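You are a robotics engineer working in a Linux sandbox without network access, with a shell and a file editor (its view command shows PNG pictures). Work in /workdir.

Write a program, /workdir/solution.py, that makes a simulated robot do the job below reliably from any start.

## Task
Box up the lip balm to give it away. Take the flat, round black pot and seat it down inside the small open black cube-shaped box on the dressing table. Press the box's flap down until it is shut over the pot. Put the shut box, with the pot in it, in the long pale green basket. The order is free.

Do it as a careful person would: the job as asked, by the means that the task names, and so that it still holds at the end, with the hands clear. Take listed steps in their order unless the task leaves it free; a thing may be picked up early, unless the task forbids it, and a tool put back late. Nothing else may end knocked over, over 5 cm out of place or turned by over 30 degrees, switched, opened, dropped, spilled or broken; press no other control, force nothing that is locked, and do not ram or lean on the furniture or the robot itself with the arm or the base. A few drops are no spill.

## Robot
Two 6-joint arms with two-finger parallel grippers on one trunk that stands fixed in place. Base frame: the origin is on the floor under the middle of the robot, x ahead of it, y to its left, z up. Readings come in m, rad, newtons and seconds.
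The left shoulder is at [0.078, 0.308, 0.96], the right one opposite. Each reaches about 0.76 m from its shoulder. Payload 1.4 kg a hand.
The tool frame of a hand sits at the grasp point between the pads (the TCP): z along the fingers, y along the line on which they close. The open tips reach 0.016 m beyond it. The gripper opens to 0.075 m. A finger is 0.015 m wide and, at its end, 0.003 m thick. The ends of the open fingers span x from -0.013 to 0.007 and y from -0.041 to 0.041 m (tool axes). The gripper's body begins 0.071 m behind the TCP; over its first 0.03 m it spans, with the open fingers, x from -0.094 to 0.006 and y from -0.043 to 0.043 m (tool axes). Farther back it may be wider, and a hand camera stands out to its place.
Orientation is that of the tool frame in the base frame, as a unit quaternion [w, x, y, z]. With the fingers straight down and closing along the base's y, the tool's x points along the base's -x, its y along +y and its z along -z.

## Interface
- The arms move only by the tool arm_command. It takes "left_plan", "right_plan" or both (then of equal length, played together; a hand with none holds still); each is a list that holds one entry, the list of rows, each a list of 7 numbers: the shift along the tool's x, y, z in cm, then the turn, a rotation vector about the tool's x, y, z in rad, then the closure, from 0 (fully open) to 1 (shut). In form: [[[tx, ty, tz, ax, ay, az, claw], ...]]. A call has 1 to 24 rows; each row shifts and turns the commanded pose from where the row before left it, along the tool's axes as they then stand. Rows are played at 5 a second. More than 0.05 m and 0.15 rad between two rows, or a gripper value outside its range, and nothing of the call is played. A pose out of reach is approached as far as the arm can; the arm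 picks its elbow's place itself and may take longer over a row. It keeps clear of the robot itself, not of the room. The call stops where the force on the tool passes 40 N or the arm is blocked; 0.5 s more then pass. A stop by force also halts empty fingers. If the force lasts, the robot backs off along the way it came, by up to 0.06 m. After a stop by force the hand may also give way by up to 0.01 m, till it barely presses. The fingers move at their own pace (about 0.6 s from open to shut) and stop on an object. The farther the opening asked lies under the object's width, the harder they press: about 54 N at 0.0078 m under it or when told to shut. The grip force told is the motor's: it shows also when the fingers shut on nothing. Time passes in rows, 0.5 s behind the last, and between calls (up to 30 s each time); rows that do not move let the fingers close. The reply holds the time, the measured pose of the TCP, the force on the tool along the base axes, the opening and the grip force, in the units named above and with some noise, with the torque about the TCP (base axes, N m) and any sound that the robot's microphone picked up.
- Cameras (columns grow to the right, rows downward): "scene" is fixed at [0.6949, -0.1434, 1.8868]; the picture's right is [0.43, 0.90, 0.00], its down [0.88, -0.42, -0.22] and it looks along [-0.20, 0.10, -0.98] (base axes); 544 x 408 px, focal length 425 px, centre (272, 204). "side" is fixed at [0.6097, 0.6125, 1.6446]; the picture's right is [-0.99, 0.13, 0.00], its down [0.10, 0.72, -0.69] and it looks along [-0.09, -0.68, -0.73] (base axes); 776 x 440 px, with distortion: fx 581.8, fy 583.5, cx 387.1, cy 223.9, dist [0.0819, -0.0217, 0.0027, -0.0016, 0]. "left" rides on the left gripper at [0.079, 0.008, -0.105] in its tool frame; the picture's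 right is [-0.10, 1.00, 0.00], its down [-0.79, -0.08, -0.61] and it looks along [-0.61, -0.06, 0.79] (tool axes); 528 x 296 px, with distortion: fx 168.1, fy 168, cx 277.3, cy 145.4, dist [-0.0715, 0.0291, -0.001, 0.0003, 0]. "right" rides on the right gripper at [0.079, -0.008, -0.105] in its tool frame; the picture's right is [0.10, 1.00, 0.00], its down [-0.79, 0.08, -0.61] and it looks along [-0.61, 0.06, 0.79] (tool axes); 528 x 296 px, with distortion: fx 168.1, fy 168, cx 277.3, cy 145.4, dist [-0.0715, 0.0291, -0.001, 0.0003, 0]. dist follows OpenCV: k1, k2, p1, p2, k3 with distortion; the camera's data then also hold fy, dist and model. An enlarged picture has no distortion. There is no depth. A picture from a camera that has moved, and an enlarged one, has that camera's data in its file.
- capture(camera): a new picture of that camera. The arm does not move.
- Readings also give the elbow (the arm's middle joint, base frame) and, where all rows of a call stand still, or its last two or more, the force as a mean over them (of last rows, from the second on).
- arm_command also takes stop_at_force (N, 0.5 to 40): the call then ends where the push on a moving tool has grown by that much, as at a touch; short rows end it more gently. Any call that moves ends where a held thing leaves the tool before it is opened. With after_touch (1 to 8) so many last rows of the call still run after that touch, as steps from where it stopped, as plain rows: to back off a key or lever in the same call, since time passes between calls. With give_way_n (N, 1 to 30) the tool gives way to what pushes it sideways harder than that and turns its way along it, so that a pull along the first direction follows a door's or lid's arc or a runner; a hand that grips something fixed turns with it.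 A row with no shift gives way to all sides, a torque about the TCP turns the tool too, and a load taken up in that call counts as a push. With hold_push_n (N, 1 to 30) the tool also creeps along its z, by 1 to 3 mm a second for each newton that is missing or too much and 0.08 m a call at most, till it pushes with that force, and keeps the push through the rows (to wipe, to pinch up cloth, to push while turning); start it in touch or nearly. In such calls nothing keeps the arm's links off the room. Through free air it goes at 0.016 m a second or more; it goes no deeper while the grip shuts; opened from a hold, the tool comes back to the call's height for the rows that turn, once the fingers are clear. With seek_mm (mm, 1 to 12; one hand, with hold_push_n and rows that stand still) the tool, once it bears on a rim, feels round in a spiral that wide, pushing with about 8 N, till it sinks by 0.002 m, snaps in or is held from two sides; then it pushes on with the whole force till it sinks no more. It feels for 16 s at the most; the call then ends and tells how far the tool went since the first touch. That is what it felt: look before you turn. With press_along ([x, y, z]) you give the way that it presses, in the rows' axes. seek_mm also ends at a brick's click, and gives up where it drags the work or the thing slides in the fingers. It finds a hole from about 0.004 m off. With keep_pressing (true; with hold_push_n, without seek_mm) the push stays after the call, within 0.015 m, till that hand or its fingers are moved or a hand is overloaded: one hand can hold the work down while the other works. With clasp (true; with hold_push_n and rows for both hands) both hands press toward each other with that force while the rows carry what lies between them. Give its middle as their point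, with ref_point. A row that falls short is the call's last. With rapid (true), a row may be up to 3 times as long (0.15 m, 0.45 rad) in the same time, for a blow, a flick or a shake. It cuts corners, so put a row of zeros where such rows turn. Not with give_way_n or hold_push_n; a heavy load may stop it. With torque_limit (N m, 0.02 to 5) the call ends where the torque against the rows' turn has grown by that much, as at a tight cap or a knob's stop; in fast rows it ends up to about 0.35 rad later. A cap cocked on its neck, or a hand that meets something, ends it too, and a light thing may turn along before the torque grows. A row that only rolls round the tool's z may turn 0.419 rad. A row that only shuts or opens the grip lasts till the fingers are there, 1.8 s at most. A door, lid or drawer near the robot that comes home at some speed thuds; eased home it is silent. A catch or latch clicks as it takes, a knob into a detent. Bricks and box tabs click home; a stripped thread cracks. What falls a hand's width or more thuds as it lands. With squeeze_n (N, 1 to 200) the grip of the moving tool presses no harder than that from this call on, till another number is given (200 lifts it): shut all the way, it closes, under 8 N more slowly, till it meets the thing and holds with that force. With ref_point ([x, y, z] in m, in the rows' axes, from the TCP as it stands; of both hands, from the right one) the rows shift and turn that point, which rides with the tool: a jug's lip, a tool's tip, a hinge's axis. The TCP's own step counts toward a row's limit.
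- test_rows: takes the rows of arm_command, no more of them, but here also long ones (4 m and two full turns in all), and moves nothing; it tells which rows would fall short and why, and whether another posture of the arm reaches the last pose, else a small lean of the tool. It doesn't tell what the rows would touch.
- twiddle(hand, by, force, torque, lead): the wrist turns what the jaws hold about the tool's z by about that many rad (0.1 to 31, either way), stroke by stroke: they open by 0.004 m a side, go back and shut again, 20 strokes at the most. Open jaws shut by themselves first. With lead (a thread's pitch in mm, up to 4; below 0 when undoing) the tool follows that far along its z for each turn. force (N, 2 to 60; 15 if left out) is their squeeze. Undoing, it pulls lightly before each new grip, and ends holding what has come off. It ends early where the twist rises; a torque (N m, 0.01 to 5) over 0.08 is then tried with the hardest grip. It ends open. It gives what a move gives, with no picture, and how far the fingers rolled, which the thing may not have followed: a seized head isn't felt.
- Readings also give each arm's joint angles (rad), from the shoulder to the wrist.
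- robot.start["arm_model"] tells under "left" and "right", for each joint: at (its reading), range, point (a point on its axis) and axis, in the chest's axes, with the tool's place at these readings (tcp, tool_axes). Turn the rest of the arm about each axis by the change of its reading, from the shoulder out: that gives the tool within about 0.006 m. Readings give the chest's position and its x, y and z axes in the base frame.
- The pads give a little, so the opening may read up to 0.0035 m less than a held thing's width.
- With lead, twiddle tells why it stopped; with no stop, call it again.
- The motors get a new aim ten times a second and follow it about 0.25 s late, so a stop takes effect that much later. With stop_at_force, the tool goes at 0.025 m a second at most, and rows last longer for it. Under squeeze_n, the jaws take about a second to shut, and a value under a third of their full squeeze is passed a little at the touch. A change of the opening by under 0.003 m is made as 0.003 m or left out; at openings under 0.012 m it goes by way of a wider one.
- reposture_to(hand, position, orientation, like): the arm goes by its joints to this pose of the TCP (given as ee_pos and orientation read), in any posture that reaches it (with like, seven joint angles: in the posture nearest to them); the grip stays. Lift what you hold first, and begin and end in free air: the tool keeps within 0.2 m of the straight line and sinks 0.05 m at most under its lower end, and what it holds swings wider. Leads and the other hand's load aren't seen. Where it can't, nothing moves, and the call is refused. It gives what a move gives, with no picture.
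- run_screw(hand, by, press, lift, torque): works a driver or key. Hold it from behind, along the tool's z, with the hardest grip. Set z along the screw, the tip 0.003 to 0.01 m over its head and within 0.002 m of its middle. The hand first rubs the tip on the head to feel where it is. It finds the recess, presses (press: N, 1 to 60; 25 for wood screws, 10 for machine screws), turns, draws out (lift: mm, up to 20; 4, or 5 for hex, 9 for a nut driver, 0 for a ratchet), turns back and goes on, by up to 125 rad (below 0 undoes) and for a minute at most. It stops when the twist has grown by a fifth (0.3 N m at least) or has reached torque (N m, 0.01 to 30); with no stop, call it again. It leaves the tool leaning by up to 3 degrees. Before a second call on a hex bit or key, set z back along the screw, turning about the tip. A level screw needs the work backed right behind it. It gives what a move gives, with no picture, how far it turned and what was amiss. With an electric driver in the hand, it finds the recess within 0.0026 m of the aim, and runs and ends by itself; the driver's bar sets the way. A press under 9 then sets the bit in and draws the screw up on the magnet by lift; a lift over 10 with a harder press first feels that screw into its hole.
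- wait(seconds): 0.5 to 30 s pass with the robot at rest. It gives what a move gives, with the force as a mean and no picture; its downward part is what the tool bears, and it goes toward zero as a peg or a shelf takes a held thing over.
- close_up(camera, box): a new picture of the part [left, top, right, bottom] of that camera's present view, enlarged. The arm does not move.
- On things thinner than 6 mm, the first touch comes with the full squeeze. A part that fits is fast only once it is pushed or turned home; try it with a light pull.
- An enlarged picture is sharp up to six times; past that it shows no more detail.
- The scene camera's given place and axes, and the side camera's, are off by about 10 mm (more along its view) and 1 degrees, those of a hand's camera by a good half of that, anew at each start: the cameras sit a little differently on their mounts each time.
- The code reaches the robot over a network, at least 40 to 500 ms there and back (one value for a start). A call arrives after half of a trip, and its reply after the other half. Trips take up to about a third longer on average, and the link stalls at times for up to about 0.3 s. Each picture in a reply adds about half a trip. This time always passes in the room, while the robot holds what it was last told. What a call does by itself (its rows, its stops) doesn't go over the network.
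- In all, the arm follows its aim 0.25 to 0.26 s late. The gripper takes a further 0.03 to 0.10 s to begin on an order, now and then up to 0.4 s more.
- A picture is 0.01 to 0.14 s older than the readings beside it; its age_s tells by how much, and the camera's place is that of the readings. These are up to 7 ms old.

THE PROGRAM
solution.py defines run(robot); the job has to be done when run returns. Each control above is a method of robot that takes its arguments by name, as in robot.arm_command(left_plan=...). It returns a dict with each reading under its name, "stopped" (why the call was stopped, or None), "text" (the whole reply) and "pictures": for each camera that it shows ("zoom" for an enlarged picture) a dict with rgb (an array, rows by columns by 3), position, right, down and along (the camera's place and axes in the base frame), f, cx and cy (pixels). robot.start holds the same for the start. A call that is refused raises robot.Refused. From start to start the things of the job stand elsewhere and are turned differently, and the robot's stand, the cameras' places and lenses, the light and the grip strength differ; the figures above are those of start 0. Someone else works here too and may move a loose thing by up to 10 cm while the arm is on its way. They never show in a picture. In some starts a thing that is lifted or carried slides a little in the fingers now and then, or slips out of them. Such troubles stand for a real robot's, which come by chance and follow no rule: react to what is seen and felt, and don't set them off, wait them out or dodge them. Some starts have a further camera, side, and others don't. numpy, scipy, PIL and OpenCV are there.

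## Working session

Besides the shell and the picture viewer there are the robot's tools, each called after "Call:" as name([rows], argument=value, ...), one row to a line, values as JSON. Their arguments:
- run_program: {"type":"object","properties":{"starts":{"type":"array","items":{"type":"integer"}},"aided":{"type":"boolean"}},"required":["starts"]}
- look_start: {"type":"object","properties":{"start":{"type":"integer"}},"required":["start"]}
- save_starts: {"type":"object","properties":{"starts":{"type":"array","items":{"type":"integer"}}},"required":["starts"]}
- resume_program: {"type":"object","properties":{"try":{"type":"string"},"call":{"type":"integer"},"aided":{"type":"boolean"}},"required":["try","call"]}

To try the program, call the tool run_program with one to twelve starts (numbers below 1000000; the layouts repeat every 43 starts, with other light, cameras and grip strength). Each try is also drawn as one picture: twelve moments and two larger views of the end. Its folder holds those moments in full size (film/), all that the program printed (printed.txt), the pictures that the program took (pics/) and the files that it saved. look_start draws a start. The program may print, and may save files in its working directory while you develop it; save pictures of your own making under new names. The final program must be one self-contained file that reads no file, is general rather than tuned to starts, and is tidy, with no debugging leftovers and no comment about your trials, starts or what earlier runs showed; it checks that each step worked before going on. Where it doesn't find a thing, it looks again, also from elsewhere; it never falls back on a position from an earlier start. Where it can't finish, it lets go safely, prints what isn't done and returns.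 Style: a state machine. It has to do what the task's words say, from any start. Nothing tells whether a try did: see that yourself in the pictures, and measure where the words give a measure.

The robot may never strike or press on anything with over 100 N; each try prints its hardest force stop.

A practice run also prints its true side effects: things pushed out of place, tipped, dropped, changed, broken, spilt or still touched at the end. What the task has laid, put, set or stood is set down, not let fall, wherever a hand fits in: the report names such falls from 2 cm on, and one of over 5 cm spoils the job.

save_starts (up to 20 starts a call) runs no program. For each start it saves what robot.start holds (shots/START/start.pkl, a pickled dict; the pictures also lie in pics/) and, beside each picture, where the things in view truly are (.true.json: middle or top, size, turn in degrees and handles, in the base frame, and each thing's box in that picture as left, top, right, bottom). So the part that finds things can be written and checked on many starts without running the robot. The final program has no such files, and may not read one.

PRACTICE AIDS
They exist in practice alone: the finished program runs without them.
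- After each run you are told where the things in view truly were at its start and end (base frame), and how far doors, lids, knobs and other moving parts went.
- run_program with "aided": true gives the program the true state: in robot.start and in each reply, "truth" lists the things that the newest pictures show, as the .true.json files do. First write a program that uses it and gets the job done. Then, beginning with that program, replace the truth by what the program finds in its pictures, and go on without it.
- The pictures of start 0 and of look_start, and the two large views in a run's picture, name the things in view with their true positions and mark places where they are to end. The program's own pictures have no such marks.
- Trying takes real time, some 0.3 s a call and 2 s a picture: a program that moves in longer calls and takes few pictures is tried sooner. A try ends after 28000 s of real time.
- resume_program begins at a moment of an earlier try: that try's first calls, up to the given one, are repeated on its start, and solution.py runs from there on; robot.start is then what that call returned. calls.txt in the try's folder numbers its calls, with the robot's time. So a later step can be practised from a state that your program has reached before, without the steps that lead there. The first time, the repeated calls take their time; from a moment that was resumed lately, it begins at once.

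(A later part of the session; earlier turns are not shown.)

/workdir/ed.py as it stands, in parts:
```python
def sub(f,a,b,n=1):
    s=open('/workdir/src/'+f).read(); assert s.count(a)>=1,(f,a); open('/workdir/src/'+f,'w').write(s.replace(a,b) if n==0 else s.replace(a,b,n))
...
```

```bash
cd /workdir && cat src/50_plan.py; cat mk.sh tr.sh; cat src/x_log.py
```

```text
# ------------------------------------------------------------------ planning
# A plan's cost grows as reach and clearance get tight; it is infinite where they give out.

Plan = namedtuple("Plan", "cost arm grip width goal", defaults=[np.inf, None, None, None, None])
PITCHES = np.radians([10, 20, 25, 30, 35, 40, 45, 50, 55, 60, 65])
SWINGS = np.radians(np.arange(-60, 61, 10))
SKEWS = np.radians([0, -10, 10, -20, 20])
TILTS = np.radians([0, -5, 5, -10, 10, -16, 16])
ONE_MOVE = 1.5
POT_DEPTH = 0.011
SPARE, LET_GO = 0.028, 0.008
POT_HOVER, BOX_HOVER, BASKET_HOVER, SEAT_HOVER = 0.05, 0.035, 0.07, 0.085


def hand_points(opening):
    """Points all over the fingers, the gripper's body and its camera."""
    levels = np.array([16, 13, 7, 1, -5, -11, -20, -29, -38, -50, -62]) / 1000
    _, front, back, inner, outer = (np.interp(-levels, -FINGER[:, 0], column) for column in FINGER.T)
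    fingers = [np.stack([front + (back - front) * part, side * (opening / 2 + face), levels], 1)
               for part in (0, 0.3, 0.65, 1) for face in (inner, outer) for side in (-1, 1)]
    body = corners([-0.094, -0.045, 0.006], np.linspace(-1, 1, 5) * (opening / 2 + 0.03), [-0.071, -0.1])
    stalk = corners([0.02, 0.04, 0.06], [-0.01, 0.01], [-0.116])
    camera = corners([0.073, 0.097], [-0.019, 0, 0.019], [-0.129, -0.105])
    return np.vstack(fingers + [body, stalk, camera])


def laden(grip, opening):
    """The hand's points together with those of its load, save for the load's foot."""
    sides = [-BOX_HALF, 0, BOX_HALF]
    return np.vstack([hand_points(opening), carry(inverse(grip), corners(sides, sides, [0.012, BOX_HEIGHT]))])


def hand_at(x, y, z, heading, pitch):
    """The tool's pose with the fingertips' lowest corner at this place."""
    R = tool_axes(heading, pitch)
    return frame(R, np.stack(np.broadcast_arrays(x, y, z), -1) - R @ FINGERTIP)


def pitch_of(T):
    return np.arccos(np.clip(-T[..., 2, 2], -1, 1))


def pinch(margin, plenty):
    return np.where(margin > 0.0015, np.maximum(plenty / np.maximum(margin, 0.0015) - 1, 0), np.inf)


def cheapest(plans):
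    return min(plans, key=lambda plan: plan.cost, default=Plan())


def pot_grip(heading, pitch):
    return hand_at(-0.0015 * np.cos(heading), -0.0015 * np.sin(heading), POT_HEIGHT - POT_DEPTH, heading, pitch)


def box_grips(width):
    """Kinds of grip across the box or on one wall, heading along x, and a cost for each."""
    if width == WALL_WIDTH:
        pitch, height, inset = grid(PITCHES, [0.029, 0.032], [0, 0.004, 0.008])
        return hand_at(inset, 0, height, 0, pitch), (pitch / 1.2) ** 2 + height * 60
    pitch, height, inset = grid(PITCHES, [0.018, 0.026, 0.032], [-0.008, 0, 0.008])
    liking = (pitch / 1.2) ** 2 + ((height - 0.022) / 0.012) ** 2 + (inset / 0.012) ** 2
    return hand_at(inset, 0, height, 0, pitch), liking


def flap_path(angle):
    """Where the fingertip goes, in the box's frame: behind the flap and round with it till it is shut."""
    arc = [HINGE + 0.037 * flap_axes(a)[0] for a in np.linspace(angle, 0, int(angle / 0.2) + 2)]
    behind = flap_axes(angle)[1]
    return np.array([arc[0] + 0.018 * np.r_[behind[:2], max(behind[2], 0.1)]] + arc)


class Planner:
    def __init__(self, table):
        self.table, self.placings = table, {}

    def rate(self, arm, poses, points, blocks, hover, plenty=0.012):
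        """The cost of coming down to each of these poses from `hover` above it."""
        poses = np.stack([arm.above(poses, hover * part) for part in (0, 0.3, 1)], 1)
        cost = pinch(arm.joints_for(poses)[1].min(1), plenty)
        for some in np.array_split(np.flatnonzero(cost < np.inf), len(cost) // 300 + 1):
            gaps = self.table.gaps(carry(poses[some], points), blocks)
            cost[some] += pinch(gaps.min(1), 0.01).sum(1)
        return cost + (wrap(yaw_of(poses[:, 0]) + np.pi - arm.bearing(poses[:, 0, :3, 3])) / 1.2) ** 2

    def route(self, arm, goal, points, blocks):
        """Joint angles on the way to a goal, with the shoulder raised no more than it takes to keep clear."""
        best = -np.inf, None
        for first, last in sorted(zip(*grid(*[[0, 0.04, 0.08, 0.13, 0.2, 0.3]] * 2)), key=sum):
            stops = np.array([arm.q, arm.q - SHOULDER * first, goal - SHOULDER * last, goal])
            poses = arm.pose_at(np.vstack([np.linspace(a, b, n) for a, b, n in zip(stops, stops[1:], (5, 40, 5))]))
            gaps = self.table.gaps(carry(poses, points), blocks)
            away = np.linalg.norm(poses[:, None, :2, 3] - poses[[0, -1], :2, 3], axis=-1)
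            needed = np.minimum((gaps[[0, -1]] + 0.15 * away[..., None]).min(1), 0.022)
            best = max(best, ((gaps - needed).min(), stops[1:]), key=lambda pair: pair[0])
            if best[0] > -0.002:
                break
        return best[1]

    @staticmethod
    def vantage(arm, place, way):
        """A pose from which the hand's camera has a good view of a place; there are three ways."""
        back, height, pitch, swing = [(0.09, 0.13, 0.5, 0), (0.05, 0.15, 0.3, 0.5), (0.12, 0.12, 0.65, -0.5)][way]
        heading, more = arm.bearing(place) + swing, np.arange(0, 0.3, 0.01)
        poses = hand_at(place[0] - (back + more) * np.cos(heading), place[1] - (back + more) * np.sin(heading),
                        TABLE + height, heading, pitch + more)
        return poses[np.minimum(arm.joints_for(poses)[1], 0.012).argmax()]

    def lookout(self, arm, pose, place, hover, blocks):
        """A pose over this one, and much like it, from which the hand's camera has a clear view of a place."""
        up, back, nod = grid(np.linspace(0, 0.075, 6), np.linspace(0, 0.06, 5), np.linspace(0, 0.48, 7))
        over, heading = arm.above(pose, hover), yaw_of(pose) + np.pi
        x, y, z = carry(over, FINGERTIP[None])[0]
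        poses = hand_at(x - back * np.cos(heading), y - back * np.sin(heading), z + up, heading, pitch_of(over) - nod)
        joints, room = arm.joints_for(poses)
        gaps = self.table.gaps(carry(poses, hand_points(arm.opening)), blocks)
        cost = abs(joints - arm.joints_for(pose)[0]).sum(1) + 4 * self.table.hidden(poses @ arm.mount, place)
        return poses[np.argmin(cost + pinch(room, 0.003) + pinch(gaps, 0.004).sum(1))]

    def take_pot(self, arm, pot, blocks):
        """The best grip on the pot for each pitch."""
        swing, pitch = grid(SWINGS, PITCHES)
        grips = pot_grip(arm.bearing(pot[:3, 3]) + swing - yaw_of(pot), pitch)
        cost = self.rate(arm, pot @ grips, hand_points(POT_WIDTH + SPARE), blocks, POT_HOVER)
        cost = (cost + ((pitch - 0.5) / 0.5) ** 2).reshape(len(SWINGS), -1)
        return cost.min(0), grips.reshape(cost.shape + (4, 4))[cost.argmin(0), np.arange(len(PITCHES))]

    def seat_pot(self, arm, box, angle, pitches=PITCHES):
        """The best way down into the box, as a heading in the box's frame, for each pitch."""
        swing, pitch = grid(SWINGS, pitches)
        heading = arm.bearing(box[:3, 3]) + swing - yaw_of(box)
        poses = box @ raised(pot_grip(heading, pitch), BOX_HEIGHT + POT_DEPTH - POT_HEIGHT + 0.002)
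        cost = self.rate(arm, poses, hand_points(POT_WIDTH + LET_GO), box_blocks(box, angle)[:1], SEAT_HOVER, 0.02)
        cost[cost < np.inf] += 5 * self.table.hidden(poses[cost < np.inf] @ arm.mount, box[:3, 3])
        cost = (cost + 2 * swing ** 2).reshape(len(SWINGS), -1)
        return cost.min(0), heading.reshape(cost.shape)[cost.argmin(0), 0]

    def pack(self, arm, takings, box, angle):
        cost = takings[0] + 2 * self.seat_pot(arm, box, angle)[0]
        return Plan(cost.min(), arm, takings[1][cost.argmin()], POT_WIDTH)

    def shut(self, arm, box, angle):
        """How to hold the closed fingers that press the flap down; `grip` is their path."""
        swing, pitch = grid(SWINGS[::2], PITCHES[1:])
        tips = flap_path(angle)
        paths = hand_at(*tips.T, (arm.bearing(box[:3, 3]) + swing - yaw_of(box))[:, None], pitch[:, None])
        points = hand_points(0.002)
        cost = np.maximum(self.rate(arm, box @ paths[:, 0], points, box_blocks(box, angle), BOX_HOVER),
                          self.rate(arm, box @ paths[:, -1], points, [], BOX_HOVER)) + ((pitch - 0.5) / 0.5) ** 2
        return Plan(cost.min(), arm, paths[cost.argmin()])

    def take_box(self, arm, box, angle, blocks, extra=0):
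        """The best grip on the box for each face and pitch. From the side, an open
        flap is in the way of a grip across the box, so the front wall is pinched."""
        plans = []
        for face in range(4):
            width = WALL_WIDTH if face % 2 and angle > 0 else BOX_WIDTH
            kinds, liking = box_grips(width)
            grips = upright((width - BOX_WIDTH) / 2, 0, 0, face * np.pi / 2 + SKEWS) @ kinds[:, None]
            cost = self.rate(arm, box @ grips.reshape(-1, 4, 4), hand_points(width + SPARE),
                             box_blocks(box, angle, width == WALL_WIDTH) + blocks, BOX_HOVER)
            cost = cost.reshape(len(kinds), -1) + (liking + extra)[:, None] + (SKEWS / 0.14) ** 2
            for c, poses in zip(cost.reshape(len(PITCHES), -1), grips.reshape(len(PITCHES), -1, 4, 4)):
                plans.append(Plan(c.min(), arm, poses[c.argmin()], width))
        return [plan for plan in plans if plan.cost < np.inf]

    def put_in_basket(self, way):
        """Where in the basket the box is best set down when held this way."""
        along, side, askew, drop = grid(np.linspace(-0.075, 0.075, 7), np.arange(4) * np.pi / 2,
                                        np.radians([0, -9, 9]), [0, 0.012])
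        goals = self.table.basket.pose @ upright(along, 0, BASKET_FLOOR + drop, side + askew)
        cost = self.rate(way.arm, goals @ way.grip, laden(way.grip, BOX_WIDTH + LET_GO), [], BASKET_HOVER) + 250 * drop
        return way._replace(cost=way.cost + cost.min(), goal=goals[cost.argmin()])

    def put_back(self, way, origin, blocks):
        """Where to set a load down again: where it came from, or on bare table near there."""
        goals = np.concatenate([origin[None], self.stands([], {})[0]])
        far = np.linalg.norm(goals[:, :2, 3] - origin[:2, 3], axis=1) / 0.05
        some = np.argsort(far + pinch(way.arm.joints_for(goals @ way.grip)[1], 0.012))[:60]
        cost = far[some] + self.rate(way.arm, goals[some] @ way.grip, laden(way.grip, way.width + LET_GO), blocks, BOX_HOVER)
        return way._replace(cost=way.cost + cost.min(), goal=goals[some[cost.argmin()]])

    def deliver(self, arm, box):
        if arm not in self.placings:
            self.placings[arm] = np.array([self.put_in_basket(Plan(0, arm, grip)).cost for grip in box_grips(BOX_WIDTH)[0]])
        if self.placings[arm].min() == np.inf:
            return Plan()
        return cheapest(self.take_box(arm, box, 0, [], self.placings[arm]))

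    @property
    def least_placing(self):
        return min((cost.min() for cost in self.placings.values()), default=0)

    def work_left(self, arms, takings, box, angle):
        """The cost of the rest of the job, were the box to stand here."""
        cost = cheapest(self.pack(arm, takings[arm], box, angle) for arm in takings).cost if takings else 0
        if cost < np.inf and angle > 0:
            cost += cheapest(self.shut(arm, box, angle) for arm in arms).cost
        return cost + cheapest(self.deliver(arm, box) for arm in arms).cost if cost < np.inf else cost

    def stands(self, arms, takings):
        """Poses for the box on bare table, and a rough cost of working on it there."""
        x, y, yaw = grid(np.arange(0.36, 0.75, 0.015), np.arange(-0.4, 0.4, 0.02), np.radians(np.arange(0, 360, 15)))
        poses = upright(x, y, TABLE, yaw)
        places = poses[:, :3, 3]
        free = self.table.free_around(places)
        rough = 2 * pinch(free - 0.037, 0.02) + np.maximum(0.1 - free, 0) * 10
        for arm in arms:
            rough = rough + (np.maximum(np.linalg.norm(places[:, :2] - arm.base[:2], axis=1) - 0.54, 0) / 0.06) ** 2
        if takings:
            packer = min(takings, key=lambda arm: takings[arm][0].min())
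            rough = rough + (wrap(yaw - packer.bearing(places)) / 0.7) ** 2
        return poses[rough < 40], rough[rough < 40]

    def move_box(self, arms, takings, box, angle, blocks):
        grips = [plan for arm in arms for plan in self.take_box(arm, box, angle, blocks)]
        return self.best_stand(arms, takings, grips, angle, blocks) if grips else Plan()

    def best_stand(self, arms, takings, grips, angle, blocks):
        """Where to carry the box with one of these grips, for the rest of the job to go best."""
        goals, rough = self.stands(arms, takings)
        estimate = np.array([plan.cost + pinch(plan.arm.joints_for(goals @ plan.grip)[1], 0.012) for plan in grips])
        points, plans = [laden(plan.grip, plan.width + SPARE) for plan in grips], []
        for index in np.argsort(estimate.min(0) + rough)[:600]:
            goal = goals[index]
            costs = {i: grips[i].cost + self.rate(grips[i].arm, (goal @ grips[i].grip)[None], points[i], blocks, BOX_HOVER)[0]
                     for i in estimate[:, index].argsort()[:5]}
            carrying = cheapest(grips[i]._replace(cost=cost, goal=goal) for i, cost in costs.items())
            if carrying.cost < np.inf:
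                # A poor stand is no dead end: the box can be moved on from there.
                rest = min(self.work_left(arms, takings, goal, angle), self.least_placing + ONE_MOVE * 3 + rough[index])
                plans.append(carrying._replace(cost=carrying.cost + rough[index] / 2 + rest))
            if len(plans) == 20:
                break
        return cheapest(plans)
#!/bin/bash
cd /workdir; ./build.sh 10_geom.py 20_vision.py 30_arm.py 40_survey.py 45_table.py 50_plan.py 60_job.py "$@" && python3 -c "import solution"
#!/bin/bash
# compact trace: states and troubles
for d in runs/$1_start${2:-*}; do echo "== $d"; awk '/^[A-Z_]+ t=/{ if($1!="SURVEY"&&$1!="RECOVER"&&$1!="CHOOSE") printf "%s ", tolower($1) (NF>3?"("substr($4,1,1)" "$5")":"") } /!!/{sub(/^ *!! /,""); printf "\n   !%d %s\n", NR, substr($0,1,130)} /^Done|^Not done|Traceback/{print substr($0,1,80)}' $d/out.txt | awk '{k=$0; sub(/![0-9]+ /,"",k); if(!(k in s)||s[k]<2) print; s[k]++}'; done


# ---- dev logging (not part of the final program)
import pickle,sys,time,traceback
np.set_printoptions(precision=1,suppress=True,linewidth=200)
U=np.array([1000,1000,1000,57.3,57.3,57.3]); IMS=[]; LOG=[]; DEV={'truth':{}}
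def draw(view,shape,pose,covered):
    im=(255*(view.rgb/255)**.6).astype('u1').copy()
    try:
        w,n,_=outline(view,shape,pose); P=view.project(carry(pose,w@np.vstack([p.points for p in shape]))); o,c=find_edges(view,P,n,2.5)
        for p,oo,cc in zip(P,o,c): cv2.circle(im,(int(p[0]+.5),int(p[1]+.5)),1,(0,255,0) if cc and abs(oo)<.9 else (255,0,0) if cc else (0,100,255),-1)
    except Exception as e: pass
    return im
def note(im,text):
    im=cv2.resize(im,(int(im.shape[1]*222/im.shape[0]),222),interpolation=cv2.INTER_AREA)[:,:396].copy(); cv2.putText(im,f'{len(IMS)} {text}',(4,14),0,.5,(255,255,0),1); IMS.append(im)
def dump():
    for k in range(0,len(IMS),30):
        ims=IMS[k:k+30]; M=np.zeros((222*((len(ims)+4)//5),396*5,3),'u1')
        for i,im in enumerate(ims): M[222*(i//5):222*(i//5+1),396*(i%5):396*(i%5)+im.shape[1]]=im
        cv2.imwrite(f'm{k//30}.jpg',M[...,::-1])
    pickle.dump(LOG,open('log.pkl','wb'))
FITS=[]; _fit=fit
def fit(view,shape_at,pose,angle,spread):
    F=_fit(view,shape_at,pose,angle,spread); FITS.append((view,shape_at,pose,angle,view.covered,F if F.hits else None,view.pose)); return F
def flush(tag):
    views=[]
    for f in FITS:
        if not any(f[0] is v for v in views): views.append(f[0])
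    for v in views:
        fs=[f for f in FITS if f[0] is v]; b=max(fs,key=lambda f:f[5].share if f[5] else -1); F=b[5]
        print('    #%d %s'%(len(IMS),tag),' '.join('%.2f'%f[5].share if f[5] else '-' for f in fs),('hits %d fl %.0f sd %s'%(F.hits,np.degrees(F.angle),np.sqrt(np.diag(F.doubt))[:3]*1000)) if F else '')
        LOG.append(dict(n=len(IMS),tag=tag,jpg=cv2.imencode('.png',v.rgb)[1],f=v.f,c=v.centre+.5,pose=v.pose,cov=np.packbits(b[4]),guess=[(f[2],f[3]) for f in fs],fit=F and tuple(F),truth=dict(DEV['truth'])))
        note(draw(v,b[1](F.angle if F else b[3]),F.pose if F else b[2],b[4]),tag)
    FITS.clear()
def tr():
    T=DEV['truth']; return ' '.join('%s=%s'%(k.split()[-1],T[k].get('now') if 'flap' in k else (T[k].get('centre'),T[k].get('yaw'),T[k].get('tilt'))) for k in('lip balm pot','lip balm box','lip balm box flap') if k in T)
def dd(T,arm): return 'p%.0f sw%.0f'%(np.degrees(pitch_of(T)),np.degrees(wrap(yaw_of(T)+np.pi-arm.bearing(T[:3,3]))))
def hook(cls,name,before=None,after=None):
    f=getattr(cls,name)
    def g(self,*a,**k):
        if before: before(self,*a,**k)
        try: r=f(self,*a,**k)
        except Exception as e:
            flush(name)
            if not getattr(e,'told',0): print('  !! %s in %s: %s'%(type(e).__name__,name,e)); e.told=1
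            raise
        if after: after(self,r,*a,**k)
        return r
    g.__name__=name; setattr(cls,name,g)
for n in('survey','search','get_bearings','choose','move_box','fetch_pot','seat_pot','shut_flap','deliver','recover','give_up','finish'):
    hook(Job,n,lambda j,n=n:print(n.upper(),'t=%.0f real=%.0f'%(DEV.get('t',0),time.time()-DEV['t0']),('%s %.1f w=%s'%(j.plan.arm.name,j.plan.cost,j.plan.width)) if n in('move_box','fetch_pot','shut_flap','deliver') else ''))
def _id(j,r,*a):
    flush('scene'); b=j.box; print('  pot',j.pot and j.pot.place*1000,'box',b and (b.place*1000,round(np.degrees(yaw_of(b.pose))),round(np.degrees(b.angle)),b.votes is not None and b.votes*100),'packed',j.packed,'shut',j.shut,'|',tr())
hook(Job,'spot_things',after=_id)
_fil=Box.filled
def _filled(v,p): print('    filled %.3f'%np.median(np.r_[0,v.shades(carry(p,square(.008,POT_HEIGHT)))])); return _fil(v,p)
Box.filled=staticmethod(_filled)
hook(Arm,'calibrate',after=lambda a,r:flush('cal '+a.name))
hook(Job,'sight',after=lambda j,r,arm,th,*a:flush(arm.name[0]+' '+th.name))
hook(Arm,'learn',lambda a,F,M,sp:print('      miss',to_step(inverse(M)@a.pose@F.pose)*U,'yaw %.0f'%np.degrees(yaw_of(M))))
def _fl(j): DEV['h']=j.load.held
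def _fl2(j,r):
    flush('held'); g=inverse(j.load.held); print('      slid',to_step(inverse(DEV['h'])@j.load.held)*U,'tip',carry(g,FINGERTIP[None])[0]*1000,'pitch %.0f'%np.degrees(pitch_of(g)),'w %.1f'%(j.load.arm.opening*1000),tr())
hook(Job,'feel_load',_fl,_fl2)
hook(Job,'take',lambda j,p,th,h:print('  take',th.name,dd(th.pose@p.grip,p.arm),'tip',carry(p.grip,FINGERTIP[None])[0]*1000))
hook(Job,'set_down',lambda j,p,h,m:print('  set_down',p.goal[:3,3]*1000,dd(p.goal@p.grip,j.load.arm),'cost %.1f tilt %.0f'%(p.cost,np.degrees(pitch_of(p.grip)-pitch_of(inverse(j.load.held))))))
hook(Job,'let_go',lambda j,*a:print('  let_go at',(j.load.arm.pose@j.load.held)[:3,3]*1000,'in box',(inverse(j.box.pose)@j.load.arm.pose@j.load.held)[:3,3]*1000))
def _st(a,r,p,t,w,n,short=0): m=a.steer(p,t)-SHOULDER*short; print('      settle',r,np.array([m[3]*200,m[4]*200,m[1]*550]),'calls',DEV['n']-DEV['n0'])
hook(Arm,'settle',lambda a,*k:DEV.update(n0=DEV['n']),_st)
def _dip(a,r,x): j=DEV['job']; print('      dip %.1f'%(x*1000),'lead %.0f'%(a.lead[1]*1000),(inverse(j.box.pose)@a.pose@(j.load.held[:,3] if j.load else np.r_[FINGERTIP,1]))[:3]*1000,a.clicked)
hook(Arm,'dip',after=_dip)
def _lp(j,r): F=LOG[-1]['fit']; print('      lowered',r,F and to_step(inverse(F[0])@j.load.held)[:3]*1000,'box moved',F and to_step(inverse(j.box.pose)@j.load.arm.pose@F[0])*U,tr())
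hook(Job,'lower_pot',after=_lp)
hook(Job,'over_box',after=lambda j,r:print('  over_box',dd(r,j.load.arm),'hinge rel %.0f'%np.degrees(wrap(yaw_of(j.box.pose)-yaw_of(r)-np.pi))))
class Spy:
    def __init__(s,r): s.r=r; s.start=r.start; s.Refused=r.Refused
    def __getattr__(s,n):
        def g(**k):
            r=getattr(s.r,n)(**k); DEV['n']+=1
            if 't' in r: DEV['t']=r['t']
            if 'truth' in r and r.get('pictures'): DEV['truth']={t['name']:t for t in r['truth']}
            if n=='capture': LOG.append(dict(tag='capture',pic=r['pictures']['scene'],fit=None,truth=dict(DEV['truth'])))
            if n=='arm_command':
                ex=[l for l in r['text'].split('\n') if not l.startswith(('t:','left_','right_','chest')) and 'joints allow' not in l]
                if ex: print('   says',ex)
            return r
        return g
def run(robot):
    out=sys.stdout; sys.stdout=open('out.txt','w',buffering=1); DEV.update(t0=time.time(),n=0)
    try: DEV['job']=j=Job(Spy(robot)); j.run()
    except Exception: traceback.print_exc(file=sys.stdout)
    finally: flush('end'); dump(); print('setbacks',j.setbacks,'moves',j.moves,'delivered',j.delivered,'calls',DEV['n'],file=out)
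```

```bash
cd /workdir && cat src/60_job.py
```

```text
# ------------------------------------------------------------------- the job

Load = namedtuple("Load", "arm thing width held")
Sighting = namedtuple("Sighting", "share thing filled")
QUARTERS = upright(0, 0, 0, np.arange(4) * np.pi / 2)
ANY_FLAP = np.radians([0, 20, 45, 75, 105, 130])
MOST_SETBACKS, MOST_MOVES = 10, 4


def good(found):
    return found.hits >= 40 and found.share >= 0.5


def levelled(pose, z):
    return upright(*pose[:2, 3], z, yaw_of(pose))


class Job:
    """The state machine. Each state does its step, checks it, and returns the next state."""

    def __init__(self, robot):
        self.robot = robot
        self.arms = [Arm(robot, "left"), Arm(robot, "right")]
        self.table = self.planner = self.plan = self.pot = self.box = self.last_box = self.load = None
        self.packed = self.pressed = self.shut = self.delivered = False
        self.setbacks = self.moves = 0
        self.trouble = None

    def run(self):
        state = self.survey
        while state:
            try:
                state = state()
            except (Trouble, self.robot.Refused) as trouble:
                self.trouble, self.setbacks = trouble, self.setbacks + 1
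                if isinstance(trouble, Slipped):
                    self.load = None
                state = self.recover if self.setbacks < MOST_SETBACKS else self.give_up

    # ---- states

    def survey(self):
        """Map the table with the arms out of the way."""
        for arm in self.arms:
            self.park(arm)
        picture = self.robot.capture(camera="scene")["pictures"]["scene"]
        view = View(picture, camera_pose(picture))
        self.last_box, self.pot, self.box = self.box or self.last_box, None, None
        self.table = Table(view)
        self.planner = Planner(self.table)
        self.spot_things(view, partial(close_up, self.robot, "scene", view.pose), 0)
        return self.search if self.missing() else self.take_stock

    def search(self):
        """Look from elsewhere for what the scene camera does not show."""
        for eye in self.other_eyes():
            self.spot_things(eye([0.62, 0, TABLE], 9), eye, 0.025)
            if not self.missing():
                return self.take_stock
        raise Trouble(f"the {self.missing()} is not in sight")

    def take_stock(self):
        self.delivered = self.packed and self.shut and self.table.basket.holds(self.box.place)
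        if self.delivered:
            return self.finish
        if self.shut and not self.packed:
            self.trouble = "the flap fell shut on the empty box"
            return self.give_up
        self.recognise_box()
        lost = any(arm.seen_at is None for arm in self.arms)
        return self.get_bearings if lost or self.box.votes is not None else self.choose

    def get_bearings(self):
        """Tie the arms to the map at the box, and see on which side its hinge is."""
        by_distance = sorted(self.arms, key=lambda arm: np.linalg.norm(self.box.place - arm.base))
        for arm in by_distance:
            if arm.seen_at is None or self.box.votes is not None:
                self.inspect(arm, self.box)
                self.park(arm)
        return self.survey

    def choose(self):
        """Take the next step where the box stands, or move it first if that is better."""
        planner, box = self.planner, self.box
        takings = self.takings()
        if self.pot and not takings:
            raise Trouble("no hand can get at the pot")
        cost = planner.work_left(self.arms, takings, box.pose, box.angle)
        if self.moves < MOST_MOVES and cost > planner.least_placing + ONE_MOVE + 1:
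            self.plan = planner.move_box(self.arms, takings, box.pose, box.angle, self.blocks(box))
            if self.plan.cost + ONE_MOVE * (1 + self.moves / 3) < cost:
                return self.move_box
        if self.pot:
            state, plans = self.fetch_pot, [planner.pack(arm, takings[arm], box.pose, box.angle) for arm in takings]
        elif not self.shut:
            state, plans = self.shut_flap, [planner.shut(arm, box.pose, box.angle) for arm in self.arms]
        else:
            state, plans = self.deliver, [planner.deliver(arm, box.pose) for arm in self.arms]
        self.plan = self.feasible(cheapest(plans), "work on the box")
        return state

    def move_box(self):
        arm, box, takings = self.plan.arm, self.box, self.takings()
        self.inspect(arm, box)
        self.take(self.plan, box, BOX_HOVER)
        self.moves += 1
        plan = self.planner.best_stand(self.arms, takings, self.ways_held(), box.angle, self.blocks(box))
        self.set_down(self.feasible(plan, "stand the box elsewhere"), BOX_HOVER, SPARE)
        return self.survey

    def fetch_pot(self):
        arm = self.plan.arm
        self.inspect(arm, self.box)
        self.inspect(arm, self.pot)
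        takings = self.planner.take_pot(arm, self.pot.pose, self.box.blocks())
        plan = self.planner.pack(arm, takings, self.box.pose, self.box.angle)
        self.take(self.feasible(plan, "bring the pot into the box"), self.pot, POT_HOVER)
        return self.seat_pot

    def seat_pot(self):
        arm, box = self.load.arm, self.box
        for count in range(4):
            self.travel(arm, arm.above(self.over_box(), SEAT_HOVER))
            self.feel_load()
            self.travel(arm, arm.above(self.over_box(), 0.04))
            self.look(arm, box, far=count == 0, touched=count > 0)
            arm.descend(arm.above(self.over_box(), 0.011))
            if self.line_up_pot() and self.lower_pot():
                self.let_go(LET_GO, 0.06)
                self.packed, self.pot = True, None
                return self.survey
            arm.rise(0.04)
        raise Trouble("the pot does not go into the box")

    def shut_flap(self):
        arm, box = self.plan.arm, self.box
        self.inspect(arm, box)
        arm.grip(0.002)
        for _ in range(3):
            path = self.feasible(self.planner.shut(arm, box.pose, box.angle), "press the flap").grip
            self.travel(arm, arm.above(box.pose @ path[-1], 0.06))
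            self.look(arm, box)
            path = box.pose @ path
            self.travel(arm, arm.above(path[0], 0.022))
            arm.descend(path[0])
            self.pressed, arm.clicked = True, False
            arm.follow(raised(path[1:], 0.001))
            while not arm.clicked and arm.lead[1] < 0.035 and arm.pose[2, 3] > path[-1, 2, 3] - 0.007:
                arm.dip(0.006)
            arm.rise(0.05)
            self.look(arm, box, touched=True, angles=ANY_FLAP, likely=0)
            if box.angle < (0.3 if arm.clicked else 0.05):
                self.shut, box.angle = True, 0
                return self.survey
        raise Trouble("the flap does not stay shut")

    def deliver(self):
        arm, box, basket = self.plan.arm, self.box, self.table.basket
        self.inspect(arm, basket)
        self.inspect(arm, box)
        self.planner = Planner(self.table)
        self.take(self.feasible(self.planner.deliver(arm, box.pose), "deliver the box"), box, BOX_HOVER)
        plan = self.in_basket()
        self.travel(arm, arm.above(plan.goal @ plan.grip, BASKET_HOVER))
        self.look(arm, basket)
        self.feel_load()
        self.set_down(self.in_basket(), BASKET_HOVER, LET_GO)
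        return self.survey

    def recover(self):
        """Put back what is held, get the hands clear, and start over from a new survey."""
        if self.load and self.holds():
            thing = self.load.thing
            self.load.arm.rise(0.03)
            plan = cheapest(self.planner.put_back(way, thing.pose, self.blocks(thing)) for way in self.ways_held())
            self.set_down(self.feasible(plan, f"put the {thing.name} back"), BASKET_HOVER, LET_GO)
        self.load = None
        return self.survey

    def give_up(self):
        for step in [self.recover, self.lay_down] + [partial(self.park, arm) for arm in self.arms]:
            with suppress(Trouble, self.robot.Refused):
                step()
        steps = {"put the pot in the box": self.packed, "shut the flap": self.shut,
                 "put the box in the green basket": self.delivered}
        print(f"Not done: {'; '.join(step for step, done in steps.items() if not done)}. Last, {self.trouble}.")

    def finish(self):
        print("Done: the pot is in the shut box, and the box is in the green basket.")

    # ---- seeing

    def missing(self):
        found = {"green basket": self.table.basket, "box": self.box, "pot": self.pot or self.packed}
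        return " and the ".join(name for name, thing in found.items() if not thing)

    def other_eyes(self):
        """Further ways to get a view of a point: the side camera, then each hand's from high up."""
        if "side" in self.robot.start["pictures"]:
            yield partial(close_up, self.robot, "side", camera_pose(self.robot.start["pictures"]["side"]))
        for arm in self.arms:
            arm.grip(FULL_OPENING)
            for heading in (-0.75 * arm.side, 0):
                out = arm.base[:2] + 0.45 * np.array([np.cos(heading), np.sin(heading)])
                self.travel(arm, hand_at(*out, TABLE + 0.19, heading, 0.3))
                yield arm.view_map
            self.park(arm)

    def spot_things(self, view, eye, doubt):
        """Put on the map what a view shows and is not on it yet; `eye` gives close-ups."""
        table, top = self.table, self.table.inward > 0
        found = {}
        if table.basket is None:
            score, pose = find_green_basket(view, top)
            table.basket = Basket(pose, doubt) if score > 0.02 else None
        spots = list(dark_spots(view, top))
        if self.last_box and all(np.linalg.norm(spot - self.last_box.place) > 0.012 for spot in spots):
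            spots.append(self.last_box.place)
        for spot in spots:
            sighting = self.identify(eye(spot + 0.025 * UP, 0.16), spot, doubt)
            if sighting.share > max(0.6, found.get(sighting.thing.name, sighting._replace(share=0)).share):
                found[sighting.thing.name] = sighting
        if "pot" in found and not self.pot:
            self.pot = found["pot"].thing
        if "box" in found:
            self.box = self.box or found["box"].thing
            self.shut = self.box.angle == 0
            self.packed = not self.pot and (found["box"].filled or self.packed and self.pressed)
        self.packed = self.packed and not self.pot
        table.mark_clutter(filter(None, [self.pot, self.box]))

    def identify(self, view, spot, doubt):
        """Tell the pot from the open and the shut box in a close-up of a dark spot."""
        if self.table.basket and self.table.basket.holds(spot):
            view.light /= 2
        turned = upright(*spot, np.radians(np.arange(0, 360, 15)))
        ajar = self.last_box.angle if self.last_box and self.last_box.angle else FLAP_OPEN
        fits = []
        for kind, angle, guesses, sides in ((Box, ajar, turned, 4), (Box, 0, turned[:6], 1), (Pot, 0, turned[:1], 1)):
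            pose = max((match(view, kind.shape_at(angle), guess, 0.012) for guess in guesses), key=lambda m: m[0])[1]
            fits += [kind(pose).fit(view, pose @ quarter, angle, 0.012, 0.015) for quarter in QUARTERS[:sides]]
        shares = np.array([found.share for found in fits])
        best = np.argmax(shares + [0, 0, 0, 0, 0.2 * self.shut - 0.1, 0])
        if fits[best].hits < 40:
            return Sighting(0, Pot(None), False)
        middle = view.project(carry(fits[best].pose, 0.025 * UP[None]))
        floor = self.table.floor_at(spot)
        pose = upright(*view.on_level(middle, floor + 0.025)[0, :2], floor, yaw_of(fits[best].pose))
        thing = (Pot if best == 5 else Box)(pose, doubt)
        thing.angle = ajar if best < 4 else 0
        if best < 4:
            thing.votes = np.roll(shares[:4], -best)
        return Sighting(shares[best], thing, best < 4 and Box.filled(view, fits[best].pose))

    def recognise_box(self):
        """A box that stands where it was left has its hinge where it was."""
        box, last = self.box, self.last_box
        if last is None:
            return
        change = wrap(yaw_of(last.pose) - yaw_of(box.pose))
        if np.linalg.norm(box.place - last.place) > 0.02 + box.spread[0] or abs(wrap(change, np.pi / 2)) > 0.3:
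            for arm in self.arms:
                arm.forget()
        elif last.votes is None:
            box.pose, box.votes = box.pose @ QUARTERS[round(change / (np.pi / 2)) % 4], None

    def inspect(self, arm, thing):
        """Look at a thing from well above, and from elsewhere if it isn't made out."""
        for other in self.arms:
            if other is not arm:
                self.park(other)
        if arm.closure > 0:
            arm.grip(FULL_OPENING)
        for way in range(3):
            self.travel(arm, self.planner.vantage(arm, thing.place, way))
            if not arm.calibrated:
                arm.calibrate()
            with suppress(Unseen):
                if arm.calibrated:
                    doubtful = thing is self.box and self.pressed and not self.shut
                    return self.look(arm, thing, far=True, angles=ANY_FLAP if doubtful else None)
        arm.forget()
        raise Trouble(f"the {arm.name} camera does not find the {thing.name}")

    def sight(self, arm, thing, guesses, spread):
        """A close-up by a hand's camera, and the fit of each guess (pose, angle) in it."""
        back = inverse(arm.pose)
        view = arm.view(carry(back @ thing.pose, np.array([[0, 0, thing.height / 2]]))[0], thing.span + 2 * spread)
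        if self.load:
            view.cover(placed(self.load.held, self.load.thing.shape_at(self.load.thing.angle)), 4)
        return [thing.fit(view, back @ pose, angle, spread) for pose, angle in guesses]

    def look(self, arm, thing, far=False, touched=False, angles=None, likely=None):
        """Bring the arm's bearings and the thing's place up to date from where the hand is."""
        votes = thing.votes if thing is self.box and thing.votes is not None else [0]
        likely = thing.angle if likely is None else likely
        sides, angles = grid(np.arange(len(votes)), [likely] if angles is None else angles)
        poses = thing.pose @ QUARTERS[sides]
        reach = 0.035 if arm.seen_at is None or thing.spread[0] > 0.02 else 0.015 if far else 0.008
        fits = self.sight(arm, thing, zip(poses, angles), reach)
        scores = [found.share + votes[side] / 2 - 0.03 * abs(angle - likely) for found, side, angle in zip(fits, sides, angles)]
        best = np.argmax(scores)
        if not good(fits[best]):
            raise Unseen(f"the {arm.name} camera does not find the {thing.name}")
        spread = np.maximum(thing.spread, [0.008, 0.008, 0, 0, 0, 0.2]) if touched else thing.spread
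        pose = arm.learn(fits[best], poses[best], spread)
        if pose is None:
            arm.forget()
            raise Trouble(f"the {thing.name} is not where it was")
        thing.pose, thing.spread = levelled(pose, thing.place[2]), np.minimum(thing.spread, Pot.spread)
        if thing is self.box:
            thing.angle, thing.votes = 0 if self.shut else max(fits[best].angle, 0.01), None

    def holds(self):
        return self.load.width - 0.006 < self.load.arm.opening < self.load.width + 0.016

    def feel_load(self):
        """Check that the load is still held, and see how it sits in the fingers."""
        arm, thing, _, held = self.load
        view = arm.view(carry(held, np.array([[0, 0, 0.02]]))[0], thing.span)
        if thing is self.pot:
            view.cover(placed(inverse(arm.pose) @ self.box.pose, box_shape(self.box.angle)), 6)
        guesses = [from_step(np.r_[0, 0, 0, 0, pivot, 0]) @ held for pivot in (0, -0.15, 0.15, -0.3, 0.3)]
        fits = [fit(view, thing.shape_at, pose, thing.angle, [0.005] * 3 + [0.06, 0.06, *thing.freedom])
                for pose in guesses]
        found = max(fits, key=lambda found: found.hits * (1.1 if found is fits[0] else 1))
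        if not self.holds() or not good(found):
            if self.load.width == WALL_WIDTH:
                self.let_go(SPARE, 0.05)
            raise Trouble(f"the {thing.name} is not held properly")
        self.load = self.load._replace(held=found.pose)

    # ---- moving

    def blocks(self, *left_out):
        return [part for thing in (self.pot, self.box) if thing and thing not in left_out for part in thing.blocks()]

    def takings(self):
        """The hands that can take the pot, with their grips on it."""
        takings = {arm: self.planner.take_pot(arm, self.pot.pose, self.box.blocks()) for arm in self.arms if self.pot}
        return {arm: grips for arm, grips in takings.items() if grips[0].min() < np.inf}

    @staticmethod
    def feasible(plan, purpose):
        if plan.cost == np.inf:
            raise Trouble(f"there is no way to {purpose}")
        return plan

    def travel(self, arm, pose):
        goal, room = arm.joints_for(pose)
        if room < -0.003:
            raise Trouble(f"a pose is out of the {arm.name} arm's reach")
        self.travel_joints(arm, goal)

    def travel_joints(self, arm, goal):
        points, blocks = hand_points(arm.opening), self.blocks()
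        if self.load:
            points = np.vstack([laden(inverse(self.load.held), arm.opening), self.load.held[:3, 3]])
            blocks = self.blocks(self.load.thing)
        arm.run_joints(self.planner.route(arm, goal, points, blocks) if self.planner else [goal])

    def park(self, arm):
        if abs(arm.q - PARKED).max() > 0.1:
            if carry(arm.pose, FINGERTIP[None])[0, 2] < TABLE + 0.07:
                arm.grip(min(arm.opening + LET_GO, FULL_OPENING))
                arm.rise(0.06)
            self.travel_joints(arm, PARKED)

    def take(self, plan, thing, hover):
        arm = plan.arm
        arm.grip(plan.width + SPARE)
        self.travel(arm, self.planner.lookout(arm, thing.pose @ plan.grip, thing.place, hover, self.blocks()))
        self.look(arm, thing)
        goal = thing.pose @ plan.grip
        if np.linalg.norm(arm.pose[:2, 3] - goal[:2, 3]) > 0.012 or pitch_of(arm.pose) < pitch_of(goal) - 0.03:
            self.travel(arm, arm.above(goal, hover))
        arm.descend(goal)
        arm.settle(FINGERTIP, carry(goal, FINGERTIP[None])[0], 0.002, 3)
        held = inverse(arm.pose) @ thing.pose
        arm.grip(0, thing.squeeze)
        middle = carry(held, carry(plan.grip, np.zeros((1, 3))))[0]
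        self.load = Load(arm, thing, plan.width, moved(held, [0, -middle[1], 0]))
        if not self.holds():
            raise Trouble(f"the fingers missed the {thing.name}")
        arm.rise(0.06 if thing is self.pot else 0.03)
        self.feel_load()

    def ways_held(self):
        """The grip as it is, and with the load tipped a little about the line between the fingers."""
        arm, _, width, held = self.load
        grip = inverse(held)
        tipped = [from_step(np.r_[0, 0, BOX_HALF * abs(tilt), grip[:3, 1] * tilt]) @ grip for tilt in TILTS]
        return [Plan((tilt / 0.1) ** 2, arm, grip, width) for tilt, grip in zip(TILTS, tipped)]

    def set_down(self, plan, hover, more):
        arm, thing, _, held = self.load
        self.travel(arm, arm.above(plan.goal @ plan.grip, hover))
        arm.descend(plan.goal @ plan.grip)
        thing.pose = levelled(arm.pose @ held, self.table.floor_at(plan.goal[:3, 3]))
        self.let_go(more, 0.07)

    def lay_down(self):
        """Lower what is still held till it touches, and let go."""
        if self.load:
            arm = self.load.arm
            height = (arm.pose @ self.load.held)[2, 3] - TABLE
            with suppress(Trouble):
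                arm.run_joints([arm.q + SHOULDER * height / 0.55], stop_at_force=15)
            self.let_go(LET_GO, 0.07)

    def let_go(self, more, height):
        arm, _, width, _ = self.load
        arm.grip(max(width, arm.opening) + more)
        self.load = None
        arm.rise(height)

    def in_basket(self):
        return self.feasible(cheapest(map(self.planner.put_in_basket, self.ways_held())), "set the box in the basket")

    def over_box(self):
        """The tool's pose at which the pot's base lies level in the box's mouth."""
        grip = inverse(self.load.held)
        cost, heading = self.planner.seat_pot(self.load.arm, self.box.pose, self.box.angle, [pitch_of(grip)])
        self.feasible(Plan(cost[0]), "bring the pot into the box")
        return self.box.pose @ upright(0, 0, BOX_HEIGHT, heading[0] - yaw_of(grip) - np.pi) @ grip

    def line_up_pot(self):
        """Hover just over the mouth till a fresh look shows the pot lined up with it."""
        arm, base = self.load.arm, self.load.held[:3, 3]
        for count in range(7):
            self.look(arm, self.box)
            if arm.settle(base, self.box.place + [0, 0, BOX_HEIGHT - 0.001], 0.0006 + 0.0001 * count, 5, 0.013) and arm.hopping:
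                return True
        return False

    def lower_pot(self):
        """Take the pot down till the fingers near the rim; it has gone in if the box kept its place."""
        arm, box, held = self.load.arm, self.box, self.load.held
        rim = box.place + [0, 0, BOX_HEIGHT]
        for _ in range(4):
            height = (arm.pose @ held)[2, 3] - rim[2]
            if height > -0.003:
                arm.dip((height + 0.004) / 0.55)
        depth = carry(inverse(held), FINGERTIP[None])[0, 2] - 0.003
        arm.run_joints([arm.q + arm.steer(held[:3, 3], rim - [0, 0, depth])])
        found = self.sight(arm, box, [(box.pose, box.angle)], 0.008)[0]
        if not good(found):
            return False
        base = to_step(inverse(found.pose) @ held)
        return abs(base[:2]).max() < 0.0035 and base[2] < BOX_HEIGHT - 0.006


def run(robot):
    Job(robot).run()
```

```bash
cd /workdir && cat ed.py && python3 - <<'E'
from ed import *
sub('60_job.py','''        shares = np.array([found.share for found in fits])
        best = np.argmax(shares + [0, 0, 0, 0, 0.2 * self.shut - 0.1, 0])
''','''        shares = np.array([found.share for found in fits])
        shares[4] += 0.1 if self.shut else -0.1 if self.pressed else -0.3
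        best = np.argmax(shares)
''')
E
./mk.sh x_log.py
```

```text
def sub(f,a,b,n=1):
    s=open('/workdir/src/'+f).read(); assert s.count(a)>=1,(f,a); open('/workdir/src/'+f,'w').write(s.replace(a,b) if n==0 else s.replace(a,b,n))
def between(f,a,b,new):
    s=open('/workdir/src/'+f).read(); i=s.index(a); j=s.index(b,i+1); open('/workdir/src/'+f,'w').write(s[:i]+new+s[j:])
```

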